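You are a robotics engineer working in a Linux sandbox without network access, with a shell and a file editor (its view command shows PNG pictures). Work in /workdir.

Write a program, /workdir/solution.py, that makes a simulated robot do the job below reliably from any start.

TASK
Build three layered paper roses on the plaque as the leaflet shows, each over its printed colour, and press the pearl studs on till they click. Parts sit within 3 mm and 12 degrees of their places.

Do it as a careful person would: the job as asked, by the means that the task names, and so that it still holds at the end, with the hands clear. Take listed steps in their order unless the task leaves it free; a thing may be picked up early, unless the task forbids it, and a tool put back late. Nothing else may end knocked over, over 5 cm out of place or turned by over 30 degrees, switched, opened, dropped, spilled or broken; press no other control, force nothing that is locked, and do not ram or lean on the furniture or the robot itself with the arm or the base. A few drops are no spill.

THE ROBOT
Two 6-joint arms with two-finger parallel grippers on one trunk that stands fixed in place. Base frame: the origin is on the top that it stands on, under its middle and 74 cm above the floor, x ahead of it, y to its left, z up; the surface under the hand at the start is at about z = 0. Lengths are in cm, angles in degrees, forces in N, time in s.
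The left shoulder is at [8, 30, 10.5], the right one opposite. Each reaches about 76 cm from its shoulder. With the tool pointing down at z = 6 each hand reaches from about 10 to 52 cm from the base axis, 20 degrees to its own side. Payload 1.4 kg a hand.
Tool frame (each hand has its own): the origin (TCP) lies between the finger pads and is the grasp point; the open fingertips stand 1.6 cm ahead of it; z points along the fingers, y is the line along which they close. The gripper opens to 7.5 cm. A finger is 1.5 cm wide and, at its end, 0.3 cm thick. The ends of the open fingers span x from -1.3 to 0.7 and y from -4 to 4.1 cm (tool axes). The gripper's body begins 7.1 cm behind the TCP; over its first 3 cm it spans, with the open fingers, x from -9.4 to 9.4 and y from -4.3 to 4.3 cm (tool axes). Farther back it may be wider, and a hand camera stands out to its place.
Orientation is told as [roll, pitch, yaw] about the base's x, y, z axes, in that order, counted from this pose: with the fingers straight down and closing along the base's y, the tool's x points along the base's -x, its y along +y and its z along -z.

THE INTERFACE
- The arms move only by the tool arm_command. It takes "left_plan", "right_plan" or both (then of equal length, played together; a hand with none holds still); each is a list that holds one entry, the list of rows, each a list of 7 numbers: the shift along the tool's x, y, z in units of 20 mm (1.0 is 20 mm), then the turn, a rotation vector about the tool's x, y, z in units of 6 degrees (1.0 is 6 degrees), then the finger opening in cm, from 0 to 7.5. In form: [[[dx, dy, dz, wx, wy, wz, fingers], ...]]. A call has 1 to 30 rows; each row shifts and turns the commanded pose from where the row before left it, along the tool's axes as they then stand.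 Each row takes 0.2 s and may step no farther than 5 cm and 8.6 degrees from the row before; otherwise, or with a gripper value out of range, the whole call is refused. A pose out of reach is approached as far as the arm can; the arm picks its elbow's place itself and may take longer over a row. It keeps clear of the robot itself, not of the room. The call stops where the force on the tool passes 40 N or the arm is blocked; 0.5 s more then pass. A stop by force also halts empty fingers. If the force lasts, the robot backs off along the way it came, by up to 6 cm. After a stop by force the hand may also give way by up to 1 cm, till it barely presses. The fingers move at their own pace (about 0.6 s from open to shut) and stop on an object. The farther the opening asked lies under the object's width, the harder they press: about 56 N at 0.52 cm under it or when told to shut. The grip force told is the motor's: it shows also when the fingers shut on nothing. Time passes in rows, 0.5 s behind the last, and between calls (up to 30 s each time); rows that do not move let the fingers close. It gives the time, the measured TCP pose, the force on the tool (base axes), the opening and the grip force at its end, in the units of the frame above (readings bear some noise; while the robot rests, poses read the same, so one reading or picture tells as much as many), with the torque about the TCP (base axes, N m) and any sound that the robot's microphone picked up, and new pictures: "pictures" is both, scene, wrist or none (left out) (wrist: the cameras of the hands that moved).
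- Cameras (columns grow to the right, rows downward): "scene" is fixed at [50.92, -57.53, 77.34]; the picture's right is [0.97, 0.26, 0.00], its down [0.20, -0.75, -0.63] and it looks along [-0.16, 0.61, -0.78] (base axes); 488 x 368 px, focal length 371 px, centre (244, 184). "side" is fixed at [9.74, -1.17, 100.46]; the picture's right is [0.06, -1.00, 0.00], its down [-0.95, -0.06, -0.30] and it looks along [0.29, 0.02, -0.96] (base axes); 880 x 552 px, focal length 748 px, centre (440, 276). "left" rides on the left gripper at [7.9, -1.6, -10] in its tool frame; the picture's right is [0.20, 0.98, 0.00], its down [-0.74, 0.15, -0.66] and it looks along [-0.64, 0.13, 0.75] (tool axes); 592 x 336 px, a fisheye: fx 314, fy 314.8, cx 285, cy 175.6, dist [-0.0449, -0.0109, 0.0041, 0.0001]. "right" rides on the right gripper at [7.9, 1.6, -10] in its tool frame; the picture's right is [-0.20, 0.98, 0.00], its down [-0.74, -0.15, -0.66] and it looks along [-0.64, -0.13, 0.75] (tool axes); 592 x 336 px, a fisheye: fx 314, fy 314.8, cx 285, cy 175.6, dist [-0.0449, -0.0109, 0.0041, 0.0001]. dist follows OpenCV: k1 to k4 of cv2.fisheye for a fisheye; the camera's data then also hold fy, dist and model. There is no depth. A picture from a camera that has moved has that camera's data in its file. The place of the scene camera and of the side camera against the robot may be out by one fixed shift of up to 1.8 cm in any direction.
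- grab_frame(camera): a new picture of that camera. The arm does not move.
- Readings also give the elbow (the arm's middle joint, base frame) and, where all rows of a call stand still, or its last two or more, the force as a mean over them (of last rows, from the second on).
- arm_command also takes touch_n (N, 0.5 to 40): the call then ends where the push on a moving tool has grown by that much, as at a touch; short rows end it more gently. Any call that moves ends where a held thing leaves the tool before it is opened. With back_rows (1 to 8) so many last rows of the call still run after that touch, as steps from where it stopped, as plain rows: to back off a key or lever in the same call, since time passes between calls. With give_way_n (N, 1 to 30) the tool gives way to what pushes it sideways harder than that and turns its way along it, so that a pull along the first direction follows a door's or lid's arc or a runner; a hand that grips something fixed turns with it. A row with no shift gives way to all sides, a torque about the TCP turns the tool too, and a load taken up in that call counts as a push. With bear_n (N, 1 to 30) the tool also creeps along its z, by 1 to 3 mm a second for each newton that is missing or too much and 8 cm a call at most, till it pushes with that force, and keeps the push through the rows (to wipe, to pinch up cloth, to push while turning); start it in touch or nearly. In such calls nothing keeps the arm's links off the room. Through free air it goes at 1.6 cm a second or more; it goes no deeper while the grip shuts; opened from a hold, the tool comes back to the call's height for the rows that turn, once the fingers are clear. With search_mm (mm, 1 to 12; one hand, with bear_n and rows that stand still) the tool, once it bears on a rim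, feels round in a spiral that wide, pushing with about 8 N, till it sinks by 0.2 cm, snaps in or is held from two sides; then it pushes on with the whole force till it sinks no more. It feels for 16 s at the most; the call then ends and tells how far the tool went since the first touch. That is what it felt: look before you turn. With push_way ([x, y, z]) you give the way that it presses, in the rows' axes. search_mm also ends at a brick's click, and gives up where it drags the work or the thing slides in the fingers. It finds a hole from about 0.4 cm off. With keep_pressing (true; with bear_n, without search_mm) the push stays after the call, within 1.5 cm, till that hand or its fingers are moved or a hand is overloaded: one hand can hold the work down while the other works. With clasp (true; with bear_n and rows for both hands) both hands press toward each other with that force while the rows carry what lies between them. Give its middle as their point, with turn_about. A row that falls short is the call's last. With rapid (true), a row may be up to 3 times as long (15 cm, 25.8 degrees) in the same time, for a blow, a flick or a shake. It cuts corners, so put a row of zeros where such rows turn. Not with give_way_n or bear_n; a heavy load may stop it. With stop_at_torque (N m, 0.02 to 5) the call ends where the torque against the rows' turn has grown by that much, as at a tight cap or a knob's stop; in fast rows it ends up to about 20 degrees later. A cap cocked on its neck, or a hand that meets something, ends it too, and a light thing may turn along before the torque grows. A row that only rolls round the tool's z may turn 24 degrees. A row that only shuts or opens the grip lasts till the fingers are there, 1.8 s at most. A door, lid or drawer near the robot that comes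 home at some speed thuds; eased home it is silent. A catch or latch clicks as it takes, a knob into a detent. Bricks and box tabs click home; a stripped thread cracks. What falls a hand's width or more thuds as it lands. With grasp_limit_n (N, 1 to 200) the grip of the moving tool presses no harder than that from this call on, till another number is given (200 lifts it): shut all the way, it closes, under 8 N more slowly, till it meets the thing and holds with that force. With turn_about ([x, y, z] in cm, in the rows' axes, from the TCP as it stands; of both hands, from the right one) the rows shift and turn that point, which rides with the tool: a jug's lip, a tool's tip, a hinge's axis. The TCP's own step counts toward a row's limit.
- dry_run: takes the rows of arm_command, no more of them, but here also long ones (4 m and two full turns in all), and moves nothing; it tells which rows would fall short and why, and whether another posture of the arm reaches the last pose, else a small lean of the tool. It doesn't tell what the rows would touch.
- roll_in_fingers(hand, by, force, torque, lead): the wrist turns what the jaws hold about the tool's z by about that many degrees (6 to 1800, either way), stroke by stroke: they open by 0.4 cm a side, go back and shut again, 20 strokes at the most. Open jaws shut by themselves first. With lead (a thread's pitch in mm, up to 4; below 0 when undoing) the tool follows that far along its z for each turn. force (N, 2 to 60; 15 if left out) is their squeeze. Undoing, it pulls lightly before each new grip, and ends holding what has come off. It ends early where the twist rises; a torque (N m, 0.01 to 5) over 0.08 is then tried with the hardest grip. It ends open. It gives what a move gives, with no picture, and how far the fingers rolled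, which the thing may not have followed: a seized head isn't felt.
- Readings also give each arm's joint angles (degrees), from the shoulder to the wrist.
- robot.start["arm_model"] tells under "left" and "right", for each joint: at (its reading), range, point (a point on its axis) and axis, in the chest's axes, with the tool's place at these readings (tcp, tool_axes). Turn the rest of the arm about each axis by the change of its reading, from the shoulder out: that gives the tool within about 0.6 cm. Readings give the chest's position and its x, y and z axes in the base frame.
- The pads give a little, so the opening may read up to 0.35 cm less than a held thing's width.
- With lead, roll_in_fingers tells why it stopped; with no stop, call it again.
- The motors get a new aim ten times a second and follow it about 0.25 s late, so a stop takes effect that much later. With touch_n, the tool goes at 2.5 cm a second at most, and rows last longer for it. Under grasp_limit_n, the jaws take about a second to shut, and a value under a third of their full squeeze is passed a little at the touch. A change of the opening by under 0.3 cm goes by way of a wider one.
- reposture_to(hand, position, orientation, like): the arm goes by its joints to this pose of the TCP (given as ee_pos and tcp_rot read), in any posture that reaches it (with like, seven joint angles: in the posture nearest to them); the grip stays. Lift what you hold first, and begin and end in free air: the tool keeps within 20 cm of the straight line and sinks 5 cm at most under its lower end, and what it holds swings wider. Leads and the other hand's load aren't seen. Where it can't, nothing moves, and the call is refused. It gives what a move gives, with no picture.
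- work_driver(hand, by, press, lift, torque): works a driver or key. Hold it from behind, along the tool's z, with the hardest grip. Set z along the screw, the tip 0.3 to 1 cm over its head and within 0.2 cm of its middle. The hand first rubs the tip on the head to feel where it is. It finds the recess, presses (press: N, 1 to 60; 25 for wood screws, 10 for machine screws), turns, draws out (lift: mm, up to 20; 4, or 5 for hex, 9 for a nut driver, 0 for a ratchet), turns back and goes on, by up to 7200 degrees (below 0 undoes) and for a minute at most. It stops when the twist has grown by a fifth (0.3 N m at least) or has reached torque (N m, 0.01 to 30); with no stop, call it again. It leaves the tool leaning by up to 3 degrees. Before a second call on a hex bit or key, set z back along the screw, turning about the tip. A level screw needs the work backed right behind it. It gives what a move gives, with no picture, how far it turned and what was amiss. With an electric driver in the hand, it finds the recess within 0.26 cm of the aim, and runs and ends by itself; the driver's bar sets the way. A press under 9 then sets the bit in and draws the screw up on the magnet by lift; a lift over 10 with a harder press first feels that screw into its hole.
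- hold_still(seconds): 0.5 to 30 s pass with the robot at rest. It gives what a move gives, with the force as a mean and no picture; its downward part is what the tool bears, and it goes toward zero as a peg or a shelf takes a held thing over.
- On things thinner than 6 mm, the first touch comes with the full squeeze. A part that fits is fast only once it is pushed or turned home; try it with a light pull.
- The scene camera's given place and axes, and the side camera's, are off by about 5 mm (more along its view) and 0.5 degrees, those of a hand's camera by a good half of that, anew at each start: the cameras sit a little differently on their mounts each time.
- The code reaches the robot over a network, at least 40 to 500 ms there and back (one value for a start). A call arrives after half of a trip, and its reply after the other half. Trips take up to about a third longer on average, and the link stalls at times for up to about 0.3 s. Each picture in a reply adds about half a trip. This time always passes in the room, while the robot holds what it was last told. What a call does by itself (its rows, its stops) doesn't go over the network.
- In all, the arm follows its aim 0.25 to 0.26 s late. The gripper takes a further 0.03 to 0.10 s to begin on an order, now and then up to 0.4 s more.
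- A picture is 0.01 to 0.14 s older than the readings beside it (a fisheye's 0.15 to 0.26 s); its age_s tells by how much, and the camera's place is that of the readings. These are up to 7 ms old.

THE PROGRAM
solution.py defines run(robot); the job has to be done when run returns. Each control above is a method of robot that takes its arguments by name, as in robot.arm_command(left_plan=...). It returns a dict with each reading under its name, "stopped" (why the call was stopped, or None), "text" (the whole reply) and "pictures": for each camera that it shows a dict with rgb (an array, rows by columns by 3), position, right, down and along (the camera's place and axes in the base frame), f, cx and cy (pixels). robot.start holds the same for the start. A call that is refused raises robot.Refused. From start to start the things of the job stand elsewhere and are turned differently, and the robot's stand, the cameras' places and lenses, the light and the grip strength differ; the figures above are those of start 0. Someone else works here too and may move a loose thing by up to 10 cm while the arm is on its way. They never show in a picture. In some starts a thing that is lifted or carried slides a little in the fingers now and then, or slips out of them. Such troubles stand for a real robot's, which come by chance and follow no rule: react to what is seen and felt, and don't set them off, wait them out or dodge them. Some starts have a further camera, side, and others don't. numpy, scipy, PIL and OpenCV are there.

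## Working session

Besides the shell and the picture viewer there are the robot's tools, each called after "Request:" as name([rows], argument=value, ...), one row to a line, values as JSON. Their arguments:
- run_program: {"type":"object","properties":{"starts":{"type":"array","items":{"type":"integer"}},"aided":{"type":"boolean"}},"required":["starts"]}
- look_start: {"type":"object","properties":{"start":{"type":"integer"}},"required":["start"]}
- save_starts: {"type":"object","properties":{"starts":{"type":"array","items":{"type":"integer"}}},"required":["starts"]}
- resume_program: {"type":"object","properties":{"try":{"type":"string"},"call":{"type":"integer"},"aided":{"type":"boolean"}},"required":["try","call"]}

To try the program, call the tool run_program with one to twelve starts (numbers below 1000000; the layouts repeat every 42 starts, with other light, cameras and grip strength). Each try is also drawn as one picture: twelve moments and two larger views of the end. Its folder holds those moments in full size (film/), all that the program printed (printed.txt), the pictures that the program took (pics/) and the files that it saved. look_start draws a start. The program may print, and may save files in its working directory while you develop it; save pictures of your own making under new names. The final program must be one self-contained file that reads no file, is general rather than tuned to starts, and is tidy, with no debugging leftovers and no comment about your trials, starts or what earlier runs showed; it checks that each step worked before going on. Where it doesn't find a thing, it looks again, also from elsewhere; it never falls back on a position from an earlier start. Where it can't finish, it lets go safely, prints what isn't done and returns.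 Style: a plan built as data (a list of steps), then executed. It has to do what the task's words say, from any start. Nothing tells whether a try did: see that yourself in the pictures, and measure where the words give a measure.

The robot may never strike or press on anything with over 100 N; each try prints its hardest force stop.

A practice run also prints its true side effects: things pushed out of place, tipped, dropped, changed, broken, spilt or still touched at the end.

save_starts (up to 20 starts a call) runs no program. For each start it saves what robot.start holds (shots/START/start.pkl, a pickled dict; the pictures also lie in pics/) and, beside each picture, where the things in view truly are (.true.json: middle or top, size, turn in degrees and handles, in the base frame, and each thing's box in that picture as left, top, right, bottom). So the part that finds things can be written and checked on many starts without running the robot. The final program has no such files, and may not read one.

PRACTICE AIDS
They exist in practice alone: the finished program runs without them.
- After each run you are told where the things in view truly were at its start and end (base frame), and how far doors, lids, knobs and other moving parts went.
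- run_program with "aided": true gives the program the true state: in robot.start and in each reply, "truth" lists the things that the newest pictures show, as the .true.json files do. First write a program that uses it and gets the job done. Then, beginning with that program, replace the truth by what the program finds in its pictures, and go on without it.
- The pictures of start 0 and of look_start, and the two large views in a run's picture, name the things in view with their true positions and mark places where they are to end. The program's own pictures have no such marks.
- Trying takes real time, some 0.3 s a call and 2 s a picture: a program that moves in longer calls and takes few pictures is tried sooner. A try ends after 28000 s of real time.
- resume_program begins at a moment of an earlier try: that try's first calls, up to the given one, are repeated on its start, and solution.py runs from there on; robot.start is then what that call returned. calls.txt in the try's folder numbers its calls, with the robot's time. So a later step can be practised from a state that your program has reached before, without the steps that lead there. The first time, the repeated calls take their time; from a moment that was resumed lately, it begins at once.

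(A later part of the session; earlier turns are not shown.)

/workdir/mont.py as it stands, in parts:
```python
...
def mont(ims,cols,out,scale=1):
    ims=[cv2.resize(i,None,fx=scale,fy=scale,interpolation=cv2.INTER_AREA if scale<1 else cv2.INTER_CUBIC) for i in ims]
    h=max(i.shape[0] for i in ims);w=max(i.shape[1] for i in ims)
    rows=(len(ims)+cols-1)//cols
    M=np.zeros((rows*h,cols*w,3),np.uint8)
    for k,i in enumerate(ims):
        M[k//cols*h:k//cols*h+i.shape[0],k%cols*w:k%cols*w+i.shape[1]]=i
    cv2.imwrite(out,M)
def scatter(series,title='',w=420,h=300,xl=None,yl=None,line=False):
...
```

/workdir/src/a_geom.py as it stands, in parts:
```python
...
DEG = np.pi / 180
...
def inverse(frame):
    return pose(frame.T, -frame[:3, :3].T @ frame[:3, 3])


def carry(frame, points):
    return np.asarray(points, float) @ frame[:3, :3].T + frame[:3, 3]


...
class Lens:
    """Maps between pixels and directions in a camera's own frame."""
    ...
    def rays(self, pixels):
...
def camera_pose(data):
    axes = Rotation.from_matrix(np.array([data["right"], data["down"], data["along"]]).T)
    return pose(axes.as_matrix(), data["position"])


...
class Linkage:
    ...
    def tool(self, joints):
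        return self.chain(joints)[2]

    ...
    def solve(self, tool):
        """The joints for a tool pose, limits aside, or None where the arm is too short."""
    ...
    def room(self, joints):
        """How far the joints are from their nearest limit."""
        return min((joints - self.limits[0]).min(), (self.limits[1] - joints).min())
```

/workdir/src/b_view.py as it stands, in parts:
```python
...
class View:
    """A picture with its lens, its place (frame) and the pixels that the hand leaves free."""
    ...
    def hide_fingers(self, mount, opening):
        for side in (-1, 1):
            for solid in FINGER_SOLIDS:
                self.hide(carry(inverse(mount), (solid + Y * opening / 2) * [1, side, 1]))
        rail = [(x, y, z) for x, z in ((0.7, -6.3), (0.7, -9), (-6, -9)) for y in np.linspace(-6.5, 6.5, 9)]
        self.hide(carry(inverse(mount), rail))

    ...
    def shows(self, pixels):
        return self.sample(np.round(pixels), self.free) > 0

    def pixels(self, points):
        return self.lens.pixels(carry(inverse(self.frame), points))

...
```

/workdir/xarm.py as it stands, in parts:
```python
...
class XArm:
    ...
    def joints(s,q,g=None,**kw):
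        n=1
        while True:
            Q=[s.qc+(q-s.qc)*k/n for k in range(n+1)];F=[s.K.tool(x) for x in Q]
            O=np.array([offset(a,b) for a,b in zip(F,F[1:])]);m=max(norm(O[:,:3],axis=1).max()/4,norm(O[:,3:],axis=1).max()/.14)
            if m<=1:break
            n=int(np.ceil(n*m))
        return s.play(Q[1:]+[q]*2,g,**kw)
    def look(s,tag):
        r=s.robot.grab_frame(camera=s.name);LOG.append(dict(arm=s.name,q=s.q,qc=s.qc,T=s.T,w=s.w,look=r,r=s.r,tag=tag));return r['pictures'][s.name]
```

View /workdir/tmp/m.png

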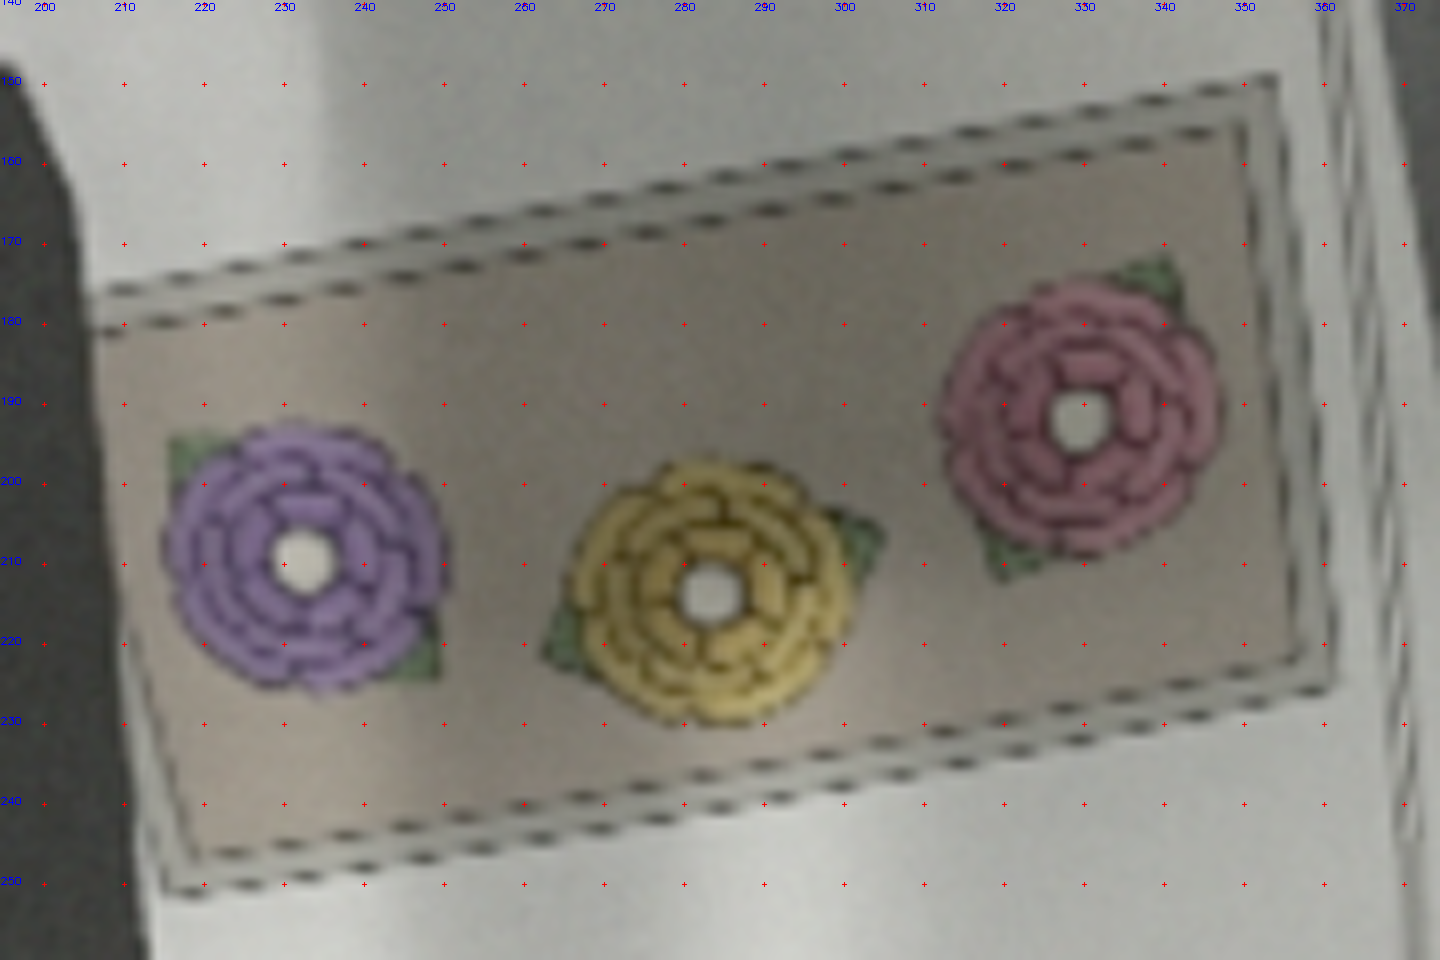

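```bash
cd /workdir && cat runs/004_start0/pics/007_right.json; cat > t8.py <<'E'
from dev import *
def load(f):
    c=json.load(open(f[:-4]+'.json'));c['rgb']=cv2.imread(f)[...,::-1].copy();return c
for n,px in (('007_right',[(283,213.7),(329.5,192),(232.3,209.7)]),('008_right',[(94,221),(126,201),(58,216)]),('011_right',[(203,27),(254,2),(152,27)])):
    c=load('runs/004_start0/pics/%s.png'%n);v=View(c)
    r=v.lens.rays(px)@v.frame[:3,:3].T;o=v.frame[:3,3]
    nn=np.array([-.891,0,.454]);t=((np.array([55.8,0,0])-o)@nn)/(r@nn)
    print(t,o+r*t[:,None])
E
python3 t8.py
```

```text
{"position": [40.33, -9.33, 9.33], "right": [0.0412, 0.9915, 0.1233], "down": [0.28, -0.13, 0.9512], "along": [0.9591, -0.0047, -0.283], "f": 314.0, "cx": 285.0, "cy": 175.6, "fy": 314.8, "dist": [-0.0449, -0.0109, 0.0041, 0.0001], "model": "fisheye", "age_s": 0.163}[18.89  18.777 19.028] [[ 58.949  -9.833   6.18 ]
 [ 58.517  -6.912   5.332]
 [ 58.659 -12.835   5.612]]
[21.761 19.95  23.684] [[ 59.205 -11.067   6.683]
 [ 58.725  -8.076   5.74 ]
 [ 58.919 -14.406   6.121]]
[18.371 18.298 19.501] [[ 58.448 -10.767   5.197]
 [ 57.988  -7.735   4.293]
 [ 58.089 -13.924   4.493]]
```

```bash
cd /workdir && cat > e7.py <<'E'
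def run(robot):
    a=XArm(robot,'right');rng=np.random.default_rng(0)
    pic=robot.start['pictures']['right'];M=inverse(a.T)@camera_pose(pic);lens=Lens(pic)
    v=View(pic);v.hide_fingers(M,7.5)
    nn=np.array([-.891,0,.454]);up=np.array([.454,0,.891]);c=np.array([58.6,-10.3,5.5])
    H=np.array([(x,y,z) for x,z,w in ((.7,1.6,4.1),(-.7,1.6,4.1),(10,-7.1,4.3),(-9.4,-7.1,4.3),(11.5,-12,4.5),(-12,-16,4.5),(0,-7,6)) for y in (-w,w)])
    C=[]
    for _ in range(30000):
        q=np.array([rng.uniform(0,40),rng.uniform(10,90),rng.uniform(0,110),rng.uniform(-60,85),rng.uniform(-80,80),rng.uniform(-115,115)])*DEG
        T=a.K.tool(q);d=rng.uniform(8,14);ray=lens.rays([rng.uniform(150,440),rng.uniform(50,200)])
        T[:3,3]+=c-carry(T@M,ray*d)
        P=carry(T,H)
        if ((P-c)@nn).min()<1.6 or P[:,2].min()<3.2: continue
        q=a.K.solve(T)
        if q is None or a.K.room(q)<.05: continue
        px=lens.pixels(carry(inverse(T@M),[c,c+Y*.1,c+up*.1,c+Y*3.5,c-Y*3.5]))
        if not v.shows(px[None]).all(): continue
        C.append((np.linalg.svd((px[1:3]-px[0])*10)[1][1],q))
    C.sort(key=lambda c:-c[0]);C=C[:10]
    home=np.array([0,5,70,85,0,0])*DEG
    for s,q in C:
        print(round(s,1),q/DEG)
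        T=a.K.tool(q);T2=T.copy();T2[:3,3]+=nn*8+Z*4;q2=a.K.solve(T2)
        a.joints(home);a.joints(np.r_[home[:3],q2[3:]]);a.joints(q2);a.joints(q);a.look('l');a.joints(q+[.02,0,0,0,0,.04]);a.look('l');a.joints(q2)
E
cat src/a_geom.py src/b_view.py xarm.py e7.py > solution.py
```

```text
(no output)
```

Request:
run_program(starts=[0], aided=true)

```text
start 0: the program ran to its end; ended at 43 s after 16 calls; force stops 0; side effects: none; picture: runs/010_start0/film.png
truly, at the start (base frame, cm): rose plaque middle [37.6, 10.8, 2.0], turned -14.0 degrees; paper leaf pair middle [28.2, 27.6, 0.8], turned 4.0 degrees; large pink petal layer middle [37.7, 39.2, 1.2], turned -80.0 degrees; medium pink petal layer middle [49.9, -27.3, 1.2], turned -95.0 degrees; small pink petal layer middle [43.6, -2.5, 0.6], turned 124.0 degrees; paper leaf pair middle [37.5, 28.3, 0.8], turned 4.0 degrees; large yellow petal layer middle [46.0, 35.0, 1.2], turned 167.0 degrees; medium yellow petal layer middle [40.7, -22.7, 1.2], turned -125.0 degrees; small yellow petal layer middle [50.2, -4.2, 0.6], turned 95.0 degrees; paper leaf pair middle [46.9, 28.9, 0.8], turned 4.0 degrees; large purple petal layer middle [20.2, 35.1, 1.0], turned 148.0 degrees; medium purple petal layer middle [14.8, -0.6, 0.8], turned -128.0 degrees; small purple petal layer middle [57.9, -23.3, 0.6], turned 126.0 degrees; pearl stud middle [17.2, 11.0, 0.7], turned 103.0 degrees; pearl stud middle [40.4, -33.4, 0.7], turned 51.0 degrees; pearl stud middle [44.3, -34.3, 0.7], turned 125.0 degrees
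truly, at the end (base frame, cm): rose plaque middle [37.6, 10.8, 2.0], turned -14.0 degrees; paper leaf pair middle [28.2, 27.6, 0.8], turned 4.0 degrees; large pink petal layer middle [37.7, 39.2, 1.2], turned -80.0 degrees; medium pink petal layer middle [49.9, -27.3, 1.2], turned -95.0 degrees; small pink petal layer middle [43.6, -2.5, 0.6], turned 124.0 degrees; paper leaf pair middle [37.5, 28.3, 0.8], turned 4.0 degrees; large yellow petal layer middle [46.0, 35.0, 1.2], turned 167.0 degrees; medium yellow petal layer middle [40.7, -22.7, 1.2], turned -125.0 degrees; small yellow petal layer middle [50.2, -4.2, 0.6], turned 95.0 degrees; paper leaf pair middle [46.9, 28.9, 0.8], turned 4.0 degrees; large purple petal layer middle [20.2, 35.1, 1.0], turned 148.0 degrees; medium purple petal layer middle [14.8, -0.6, 0.8], turned -128.0 degrees; small purple petal layer middle [57.9, -23.3, 0.6], turned 126.0 degrees; pearl stud middle [17.2, 11.0, 0.7], turned 103.0 degrees; pearl stud middle [40.4, -33.4, 0.7], turned 51.0 degrees; pearl stud middle [44.3, -34.3, 0.7], turned 125.0 degrees
18.2 [ 26.33  40.63  65.47  63.91 -36.97 -90.85]
15.5 [  32.30   26.32  113.72  -16.58  -56.48 -106.14]
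```

```bash
cd /workdir && d=$(ls -dt runs/* | head -1); echo $d; python3 -c "
import cv2,glob
from mont import mont
F=sorted(glob.glob('$d/pics/*right.png'));print(F[:3],len(F))
mont([cv2.imread(f) for f in F[1::2]],3,'tmp/m.png',1)
"
```

```text
runs/010_start0
['runs/010_start0/pics/000_right.png', 'runs/010_start0/pics/007_right.png', 'runs/010_start0/pics/009_right.png'] 5
```

View /workdir/tmp/m.png

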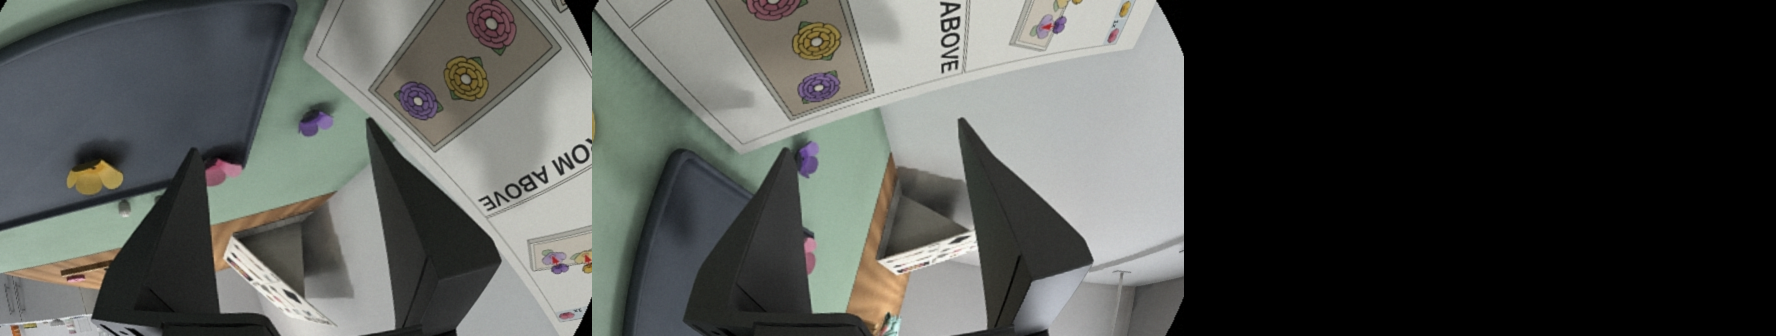

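```bash
cd /workdir && ls runs/010_start0/pics; cat > t8.py <<'E'
from dev import *
def load(f):
    c=json.load(open(f[:-4]+'.json'));c['rgb']=cv2.imread(f)[...,::-1].copy();return c
ppc=40
gx,gy=np.meshgrid(np.arange(-13.5,13.5,1/ppc),np.arange(7.5,-7.5,-1/ppc))
G=np.stack([gx,gy,np.ones_like(gx)],-1)
def warp(v,H): return cv2.remap(v.rgb,v.lens.pixels(G@H.T).astype(np.float32),None,cv2.INTER_CUBIC)
v=View(load('runs/010_start0/pics/007_right.png'))
px=np.array([(369,89.5),(436,152),(561,46.5),(492,24),(465.5,78.5),(418,101.5)])
pl=np.array([(12.5,-6.5),(12.5,6.5),(-12.5,6.5),(-7.85,-.37),(0,1.82),(7.85,-.37)])
r=v.lens.rays(px);H,_=cv2.findHomography(pl,r[:,:2]/r[:,2:])
print(v.lens.pixels(np.c_[pl,np.ones(6)]@H.T)-px)
W=warp(v,H)
cv2.imwrite('tmp/m.png',cv2.resize(np.clip(W[...,::-1]*1.5,0,255).astype(np.uint8),None,fx=1.7,fy=1.7,interpolation=cv2.INTER_CUBIC))
E
python3 t8.py
```

```text
000_left.json
000_left.png
000_right.json
000_right.png
000_scene.json
000_scene.png
000_side.json
000_side.png
007_right.json
007_right.png
009_right.json
009_right.png
018_right.json
018_right.png
020_right.json
020_right.png
[[-0.029  0.871]
 [-0.78  -0.312]
 [ 0.136  0.301]
 [-0.603 -0.608]
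 [ 0.665  0.119]
 [ 0.599 -0.329]]
```

View /workdir/tmp/m.png

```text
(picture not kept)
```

```bash
cd /workdir && python3 -c "
import cv2
from mont import mont
ims=[cv2.imread('runs/004_start0/pics/'+n+'.png') for n in ['026_left','027_left','028_left','030_left','031_left','035_right','036_right','037_right','041_right','042_right','043_right','044_right','048_right','049_right','050_right']]
mont(ims,3,'tmp/m.png',1)
"
```

```text
[ WARN:0@0.095] global loadsave.cpp:275 findDecoder imread_('runs/004_start0/pics/043_right.png'): can't open/read file: check file path/integrity
Traceback (most recent call last):
  File "<string>", line 5, in <module>
    mont(ims,3,'tmp/m.png',1)
    ~~~~^^^^^^^^^^^^^^^^^^^^^
  File "/workdir/mont.py", line 3, in mont
    ims=[cv2.resize(i,None,fx=scale,fy=scale,interpolation=cv2.INTER_AREA if scale<1 else cv2.INTER_CUBIC) for i in ims]
         ~~~~~~~~~~^^^^^^^^^^^^^^^^^^^^^^^^^^^^^^^^^^^^^^^^^^^^^^^^^^^^^^^^^^^^^^^^^^^^^^^^^^^^^^^^^^^^^^^
cv2.error: OpenCV(4.12.0) /io/opencv/modules/imgproc/src/resize.cpp:4208: error: (-215:Assertion failed) !ssize.empty() in function 'resize'
```

View /workdir/tmp/m.png

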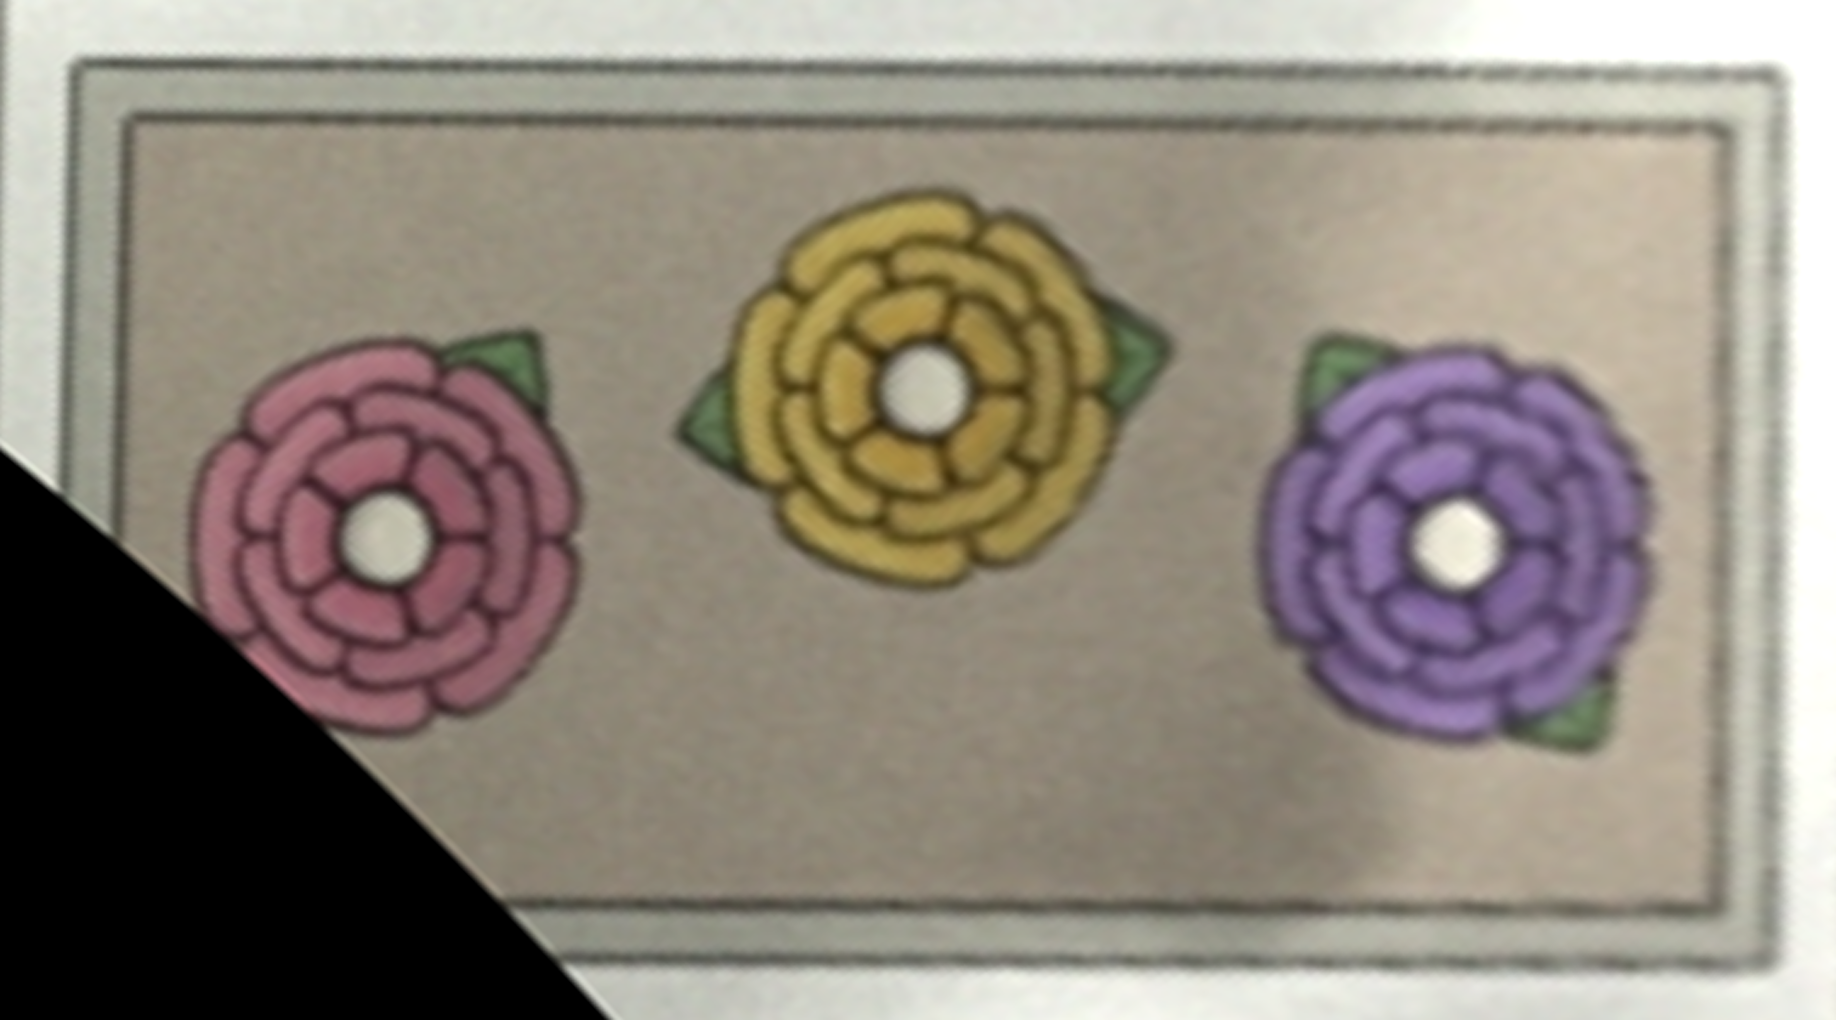

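```bash
cd /workdir && rm tmp/m.png; python3 -c "
import cv2,glob
from mont import mont
F=[f for f in sorted(glob.glob('runs/004_start0/pics/*.png')) if int(f.split('/')[-1][:3])>=26];print([f.split('/')[-1] for f in F])
mont([cv2.imread(f) for f in F[:15]],3,'tmp/m.png',1)
"
```

```text
['026_left.png', '027_left.png', '028_left.png', '030_left.png', '031_left.png', '035_right.png', '036_right.png', '037_right.png', '041_right.png', '042_right.png', '044_right.png', '048_right.png', '049_right.png', '050_right.png', '053_right.png', '053_scene.png']
```

View /workdir/tmp/m.png

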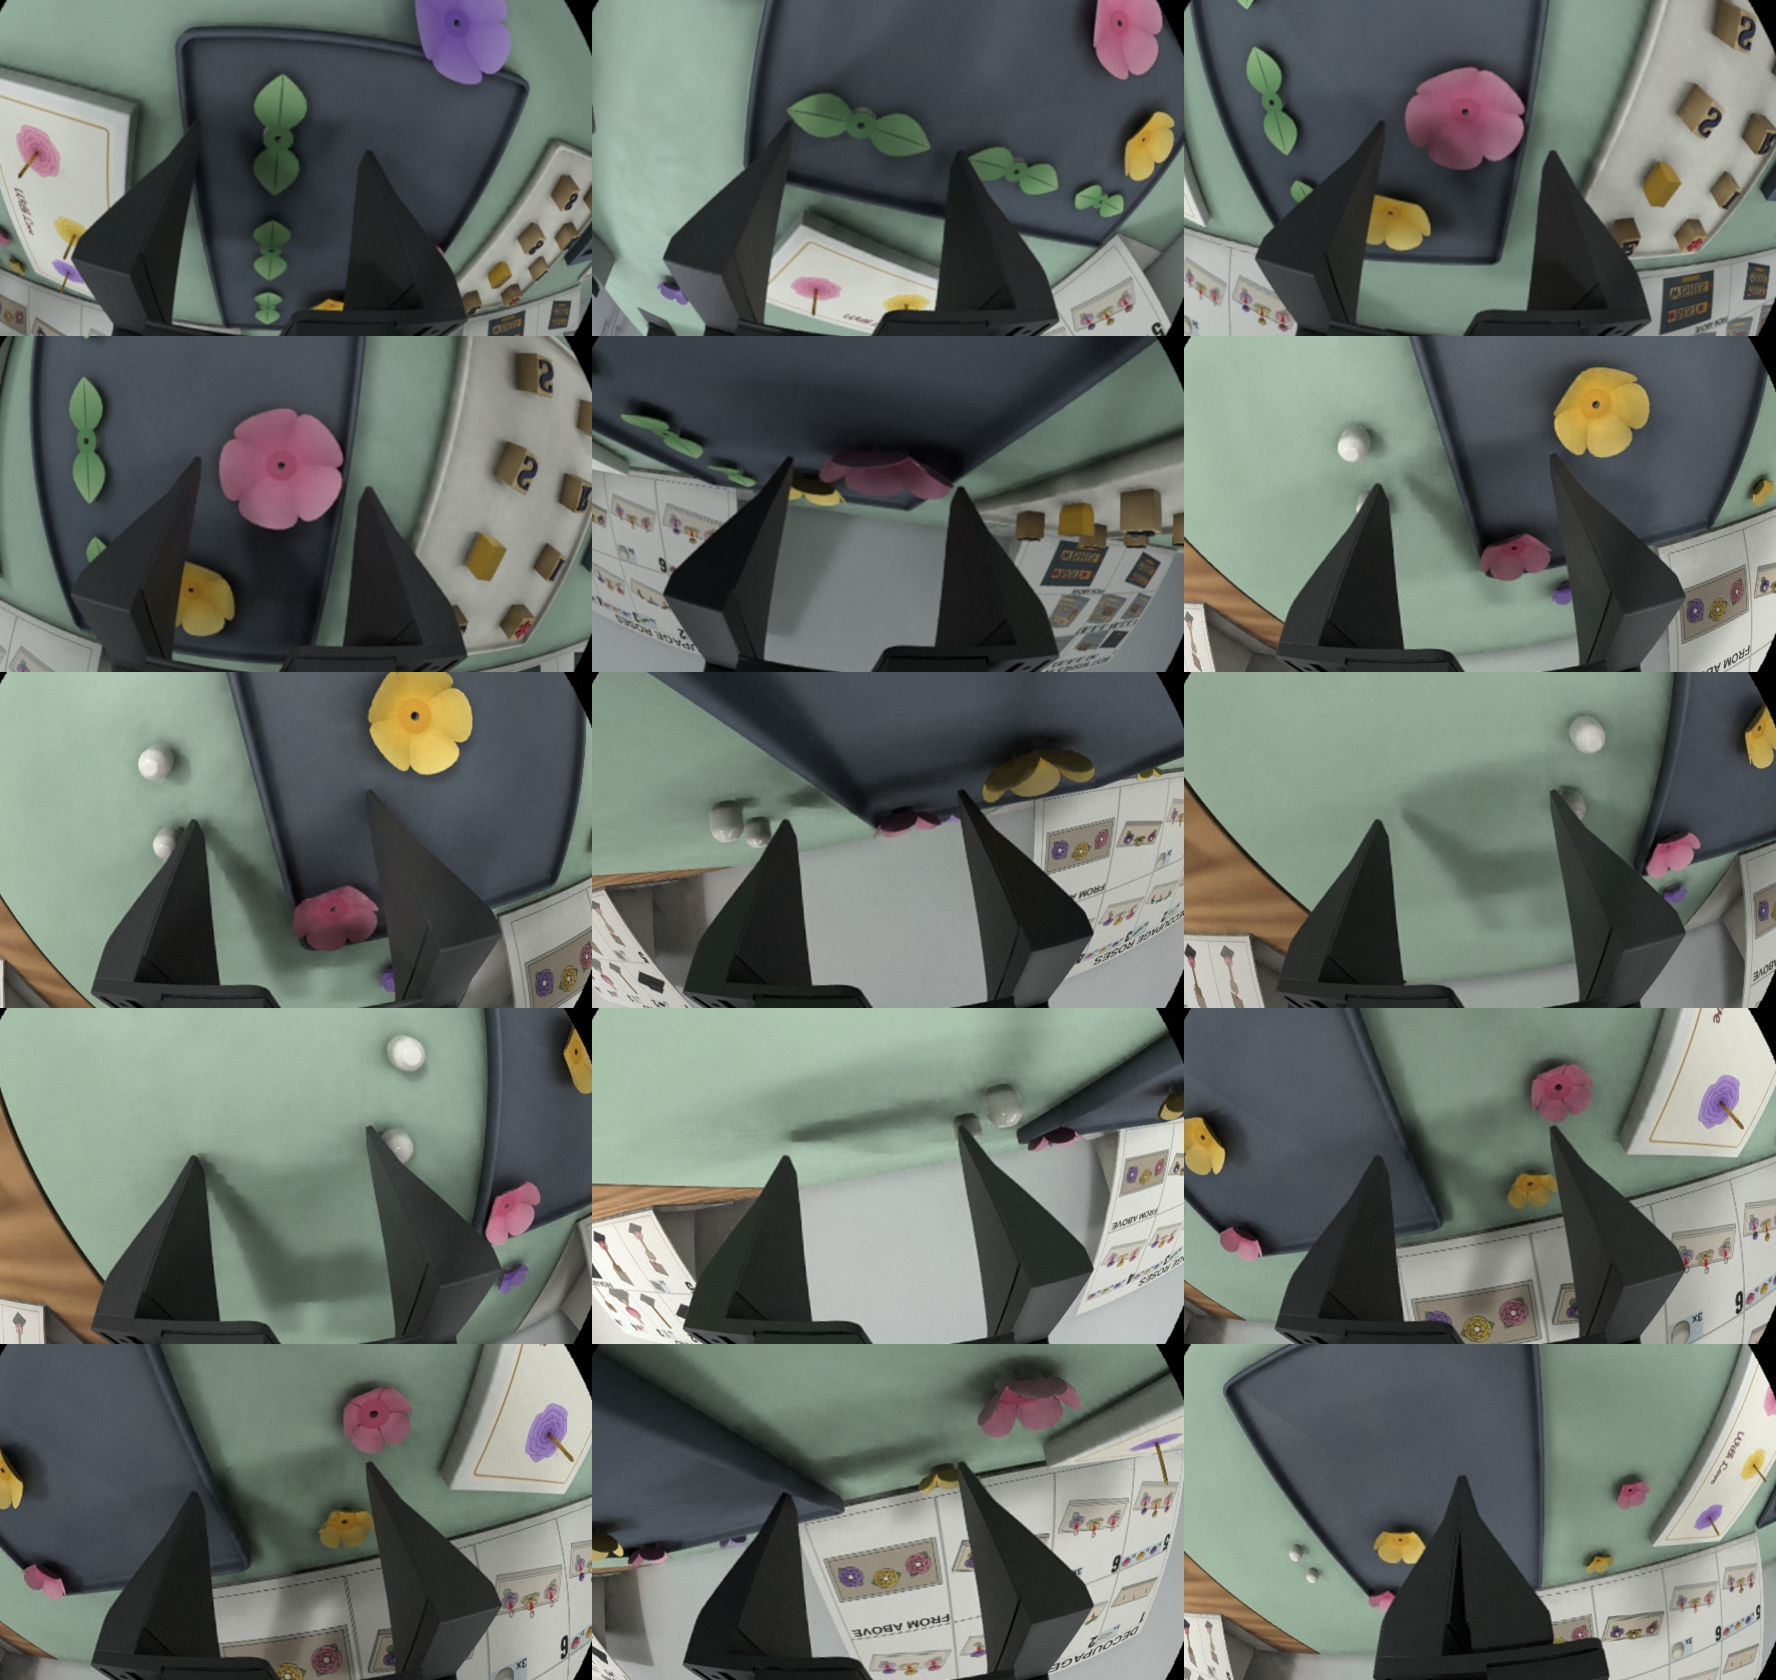

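```bash
cd /workdir && cat > t9.py <<'E'
from dev import *
S={k:[] for k in ['purple','pink','leaf','yellow','stud','table']};tiles=[]
for i in range(40):
  for cam in ('left','right'):
    im=cv2.imread(f'shots/{i}/pics/000_{cam}.png');hsv=cv2.cvtColor(im.astype(np.float32)/255,cv2.COLOR_BGR2HSV)
    m=(hsv[...,0]>80)&(hsv[...,0]<180)&(hsv[...,1]>.08)&(hsv[...,2]>.35)
    if m.sum()>5000: S['table'].append(np.median(hsv[m],0))
    for t in json.load(open(f'shots/{i}/pics/000_{cam}.true.json'))['things']:
        if 'box' not in t: continue
        l,tp,r,b=t['box']
        if l<5 or tp<0 or r>587 or b>336: continue
        k=[k for k in S if k in t['name']]
        if not k: continue
        cx,cy=(l+r)//2,(tp+b)//2;w=max(2,min(r-l,b-tp)//6)
        p=hsv[cy-w:cy+w,cx-w:cx+w].reshape(-1,3)
        if cy>120 and 70<cx<500: continue
        S[k[0]]+=list(p[np.random.randint(len(p),size=8)])
        if k[0] in('leaf','stud'):
            s=max(r-l,b-tp)*2//3+6;tiles.append(cv2.resize(cv2.getRectSubPix(im,(2*s,2*s),(cx,cy)),(110,110),interpolation=cv2.INTER_CUBIC))
S={k:np.array(v) for k,v in S.items()}
print(np.percentile(S['table'],[0,10,50,90,100],axis=0))
mont([scatter([(v[:,0],v[:,1]) for v in S.values()],'hue/sat',900,450),scatter([(v[:,2],v[:,1]) for v in S.values()],'val/sat',900,450)],2,'tmp/m.png');mont(tiles[:64],16,'tmp/m2.png')
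cv2.imwrite('tmp/m.png',np.vstack([cv2.imread('tmp/m.png')[:,:1760],cv2.imread('tmp/m2.png')]))
E
python3 t9.py
```

```text
[[ 81.818   0.093   0.435]
 [ 90.913   0.127   0.483]
 [120.      0.149   0.569]
 [153.619   0.185   0.703]
 [171.667   0.219   0.796]]
```

View /workdir/tmp/m.png

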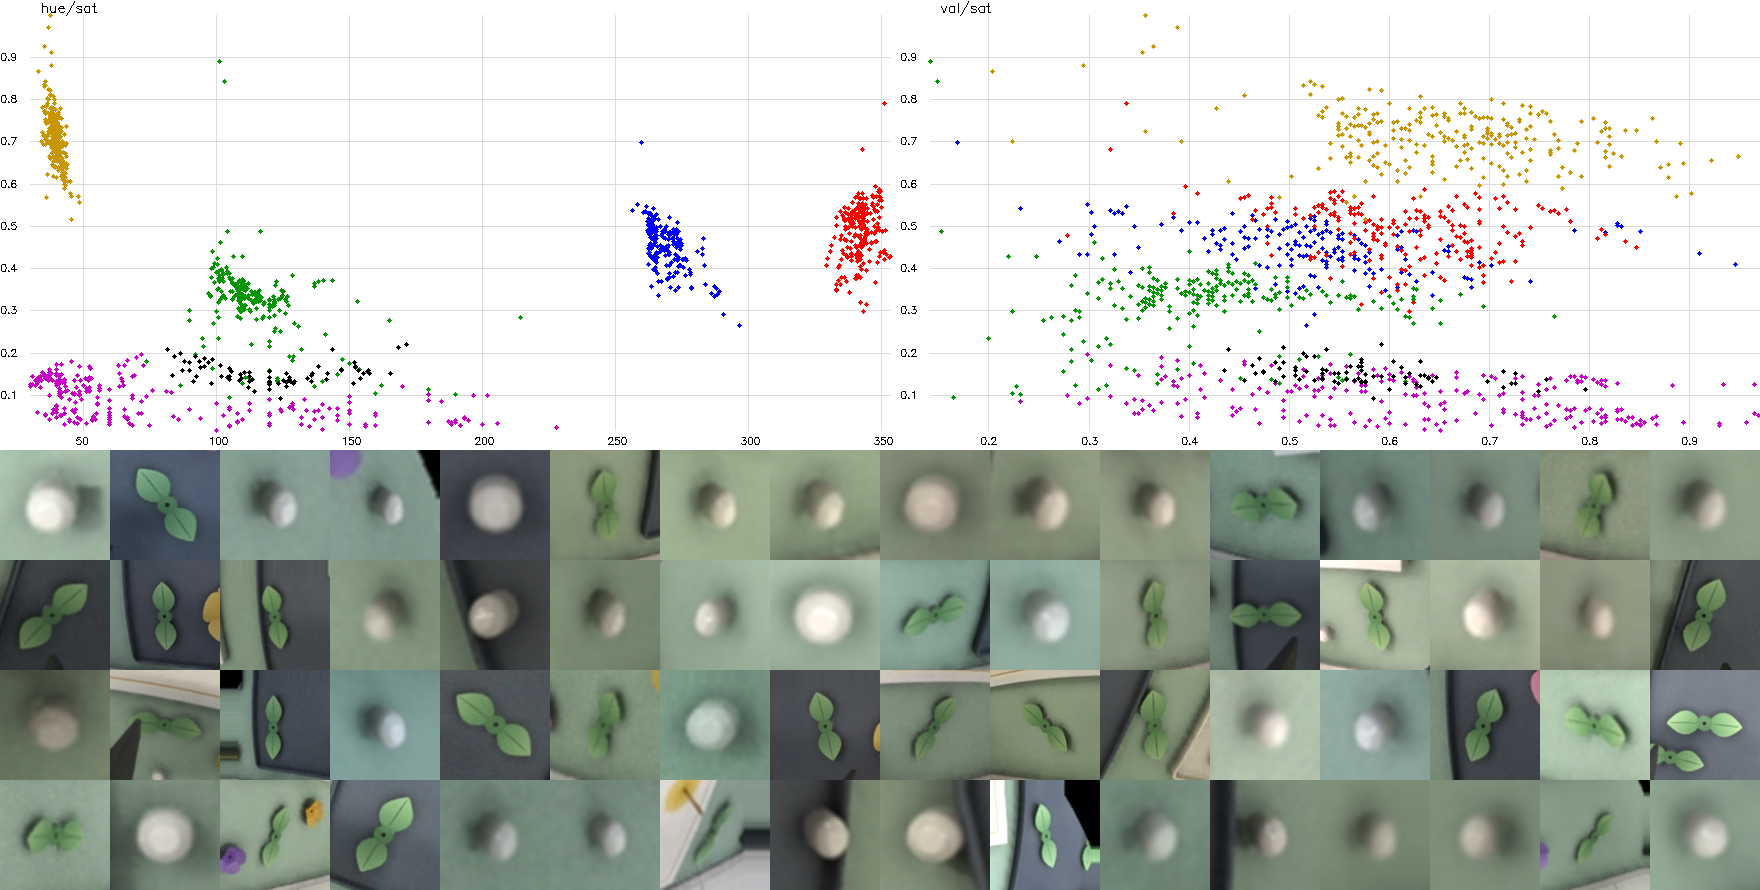

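```bash
cd /workdir && cat > t9.py <<'E'
from dev import *
R='runs/004_start0/pics/'
L=[('030_left',281,132,75),('028_left',281,118,75),('031_left',294,138,75),('035_right',418,76,60),('037_right',447,100,62),('049_right',377,75,45),('050_right',437,58,58),('008_right',98,42,45),('027_left',267,124,80),('026_left',279,133,70),('042_right',406,45,28),('044_right',411,97,28),('037_right',140,150,32),('035_right',170,107,28),('048_right',378,84,45)]
T=[]
for n,x,y,s in L:
    im=cv2.imread(R+n+'.png');im=(255*(im/255.)**.7).astype(np.uint8)
    T.append(cv2.resize(cv2.getRectSubPix(im,(2*s,2*s),(x,y)),(360,360),interpolation=cv2.INTER_CUBIC)[::-1,::-1])
mont(T,5,'tmp/m.png')
E
python3 t9.py
```

```text
(no output)
```

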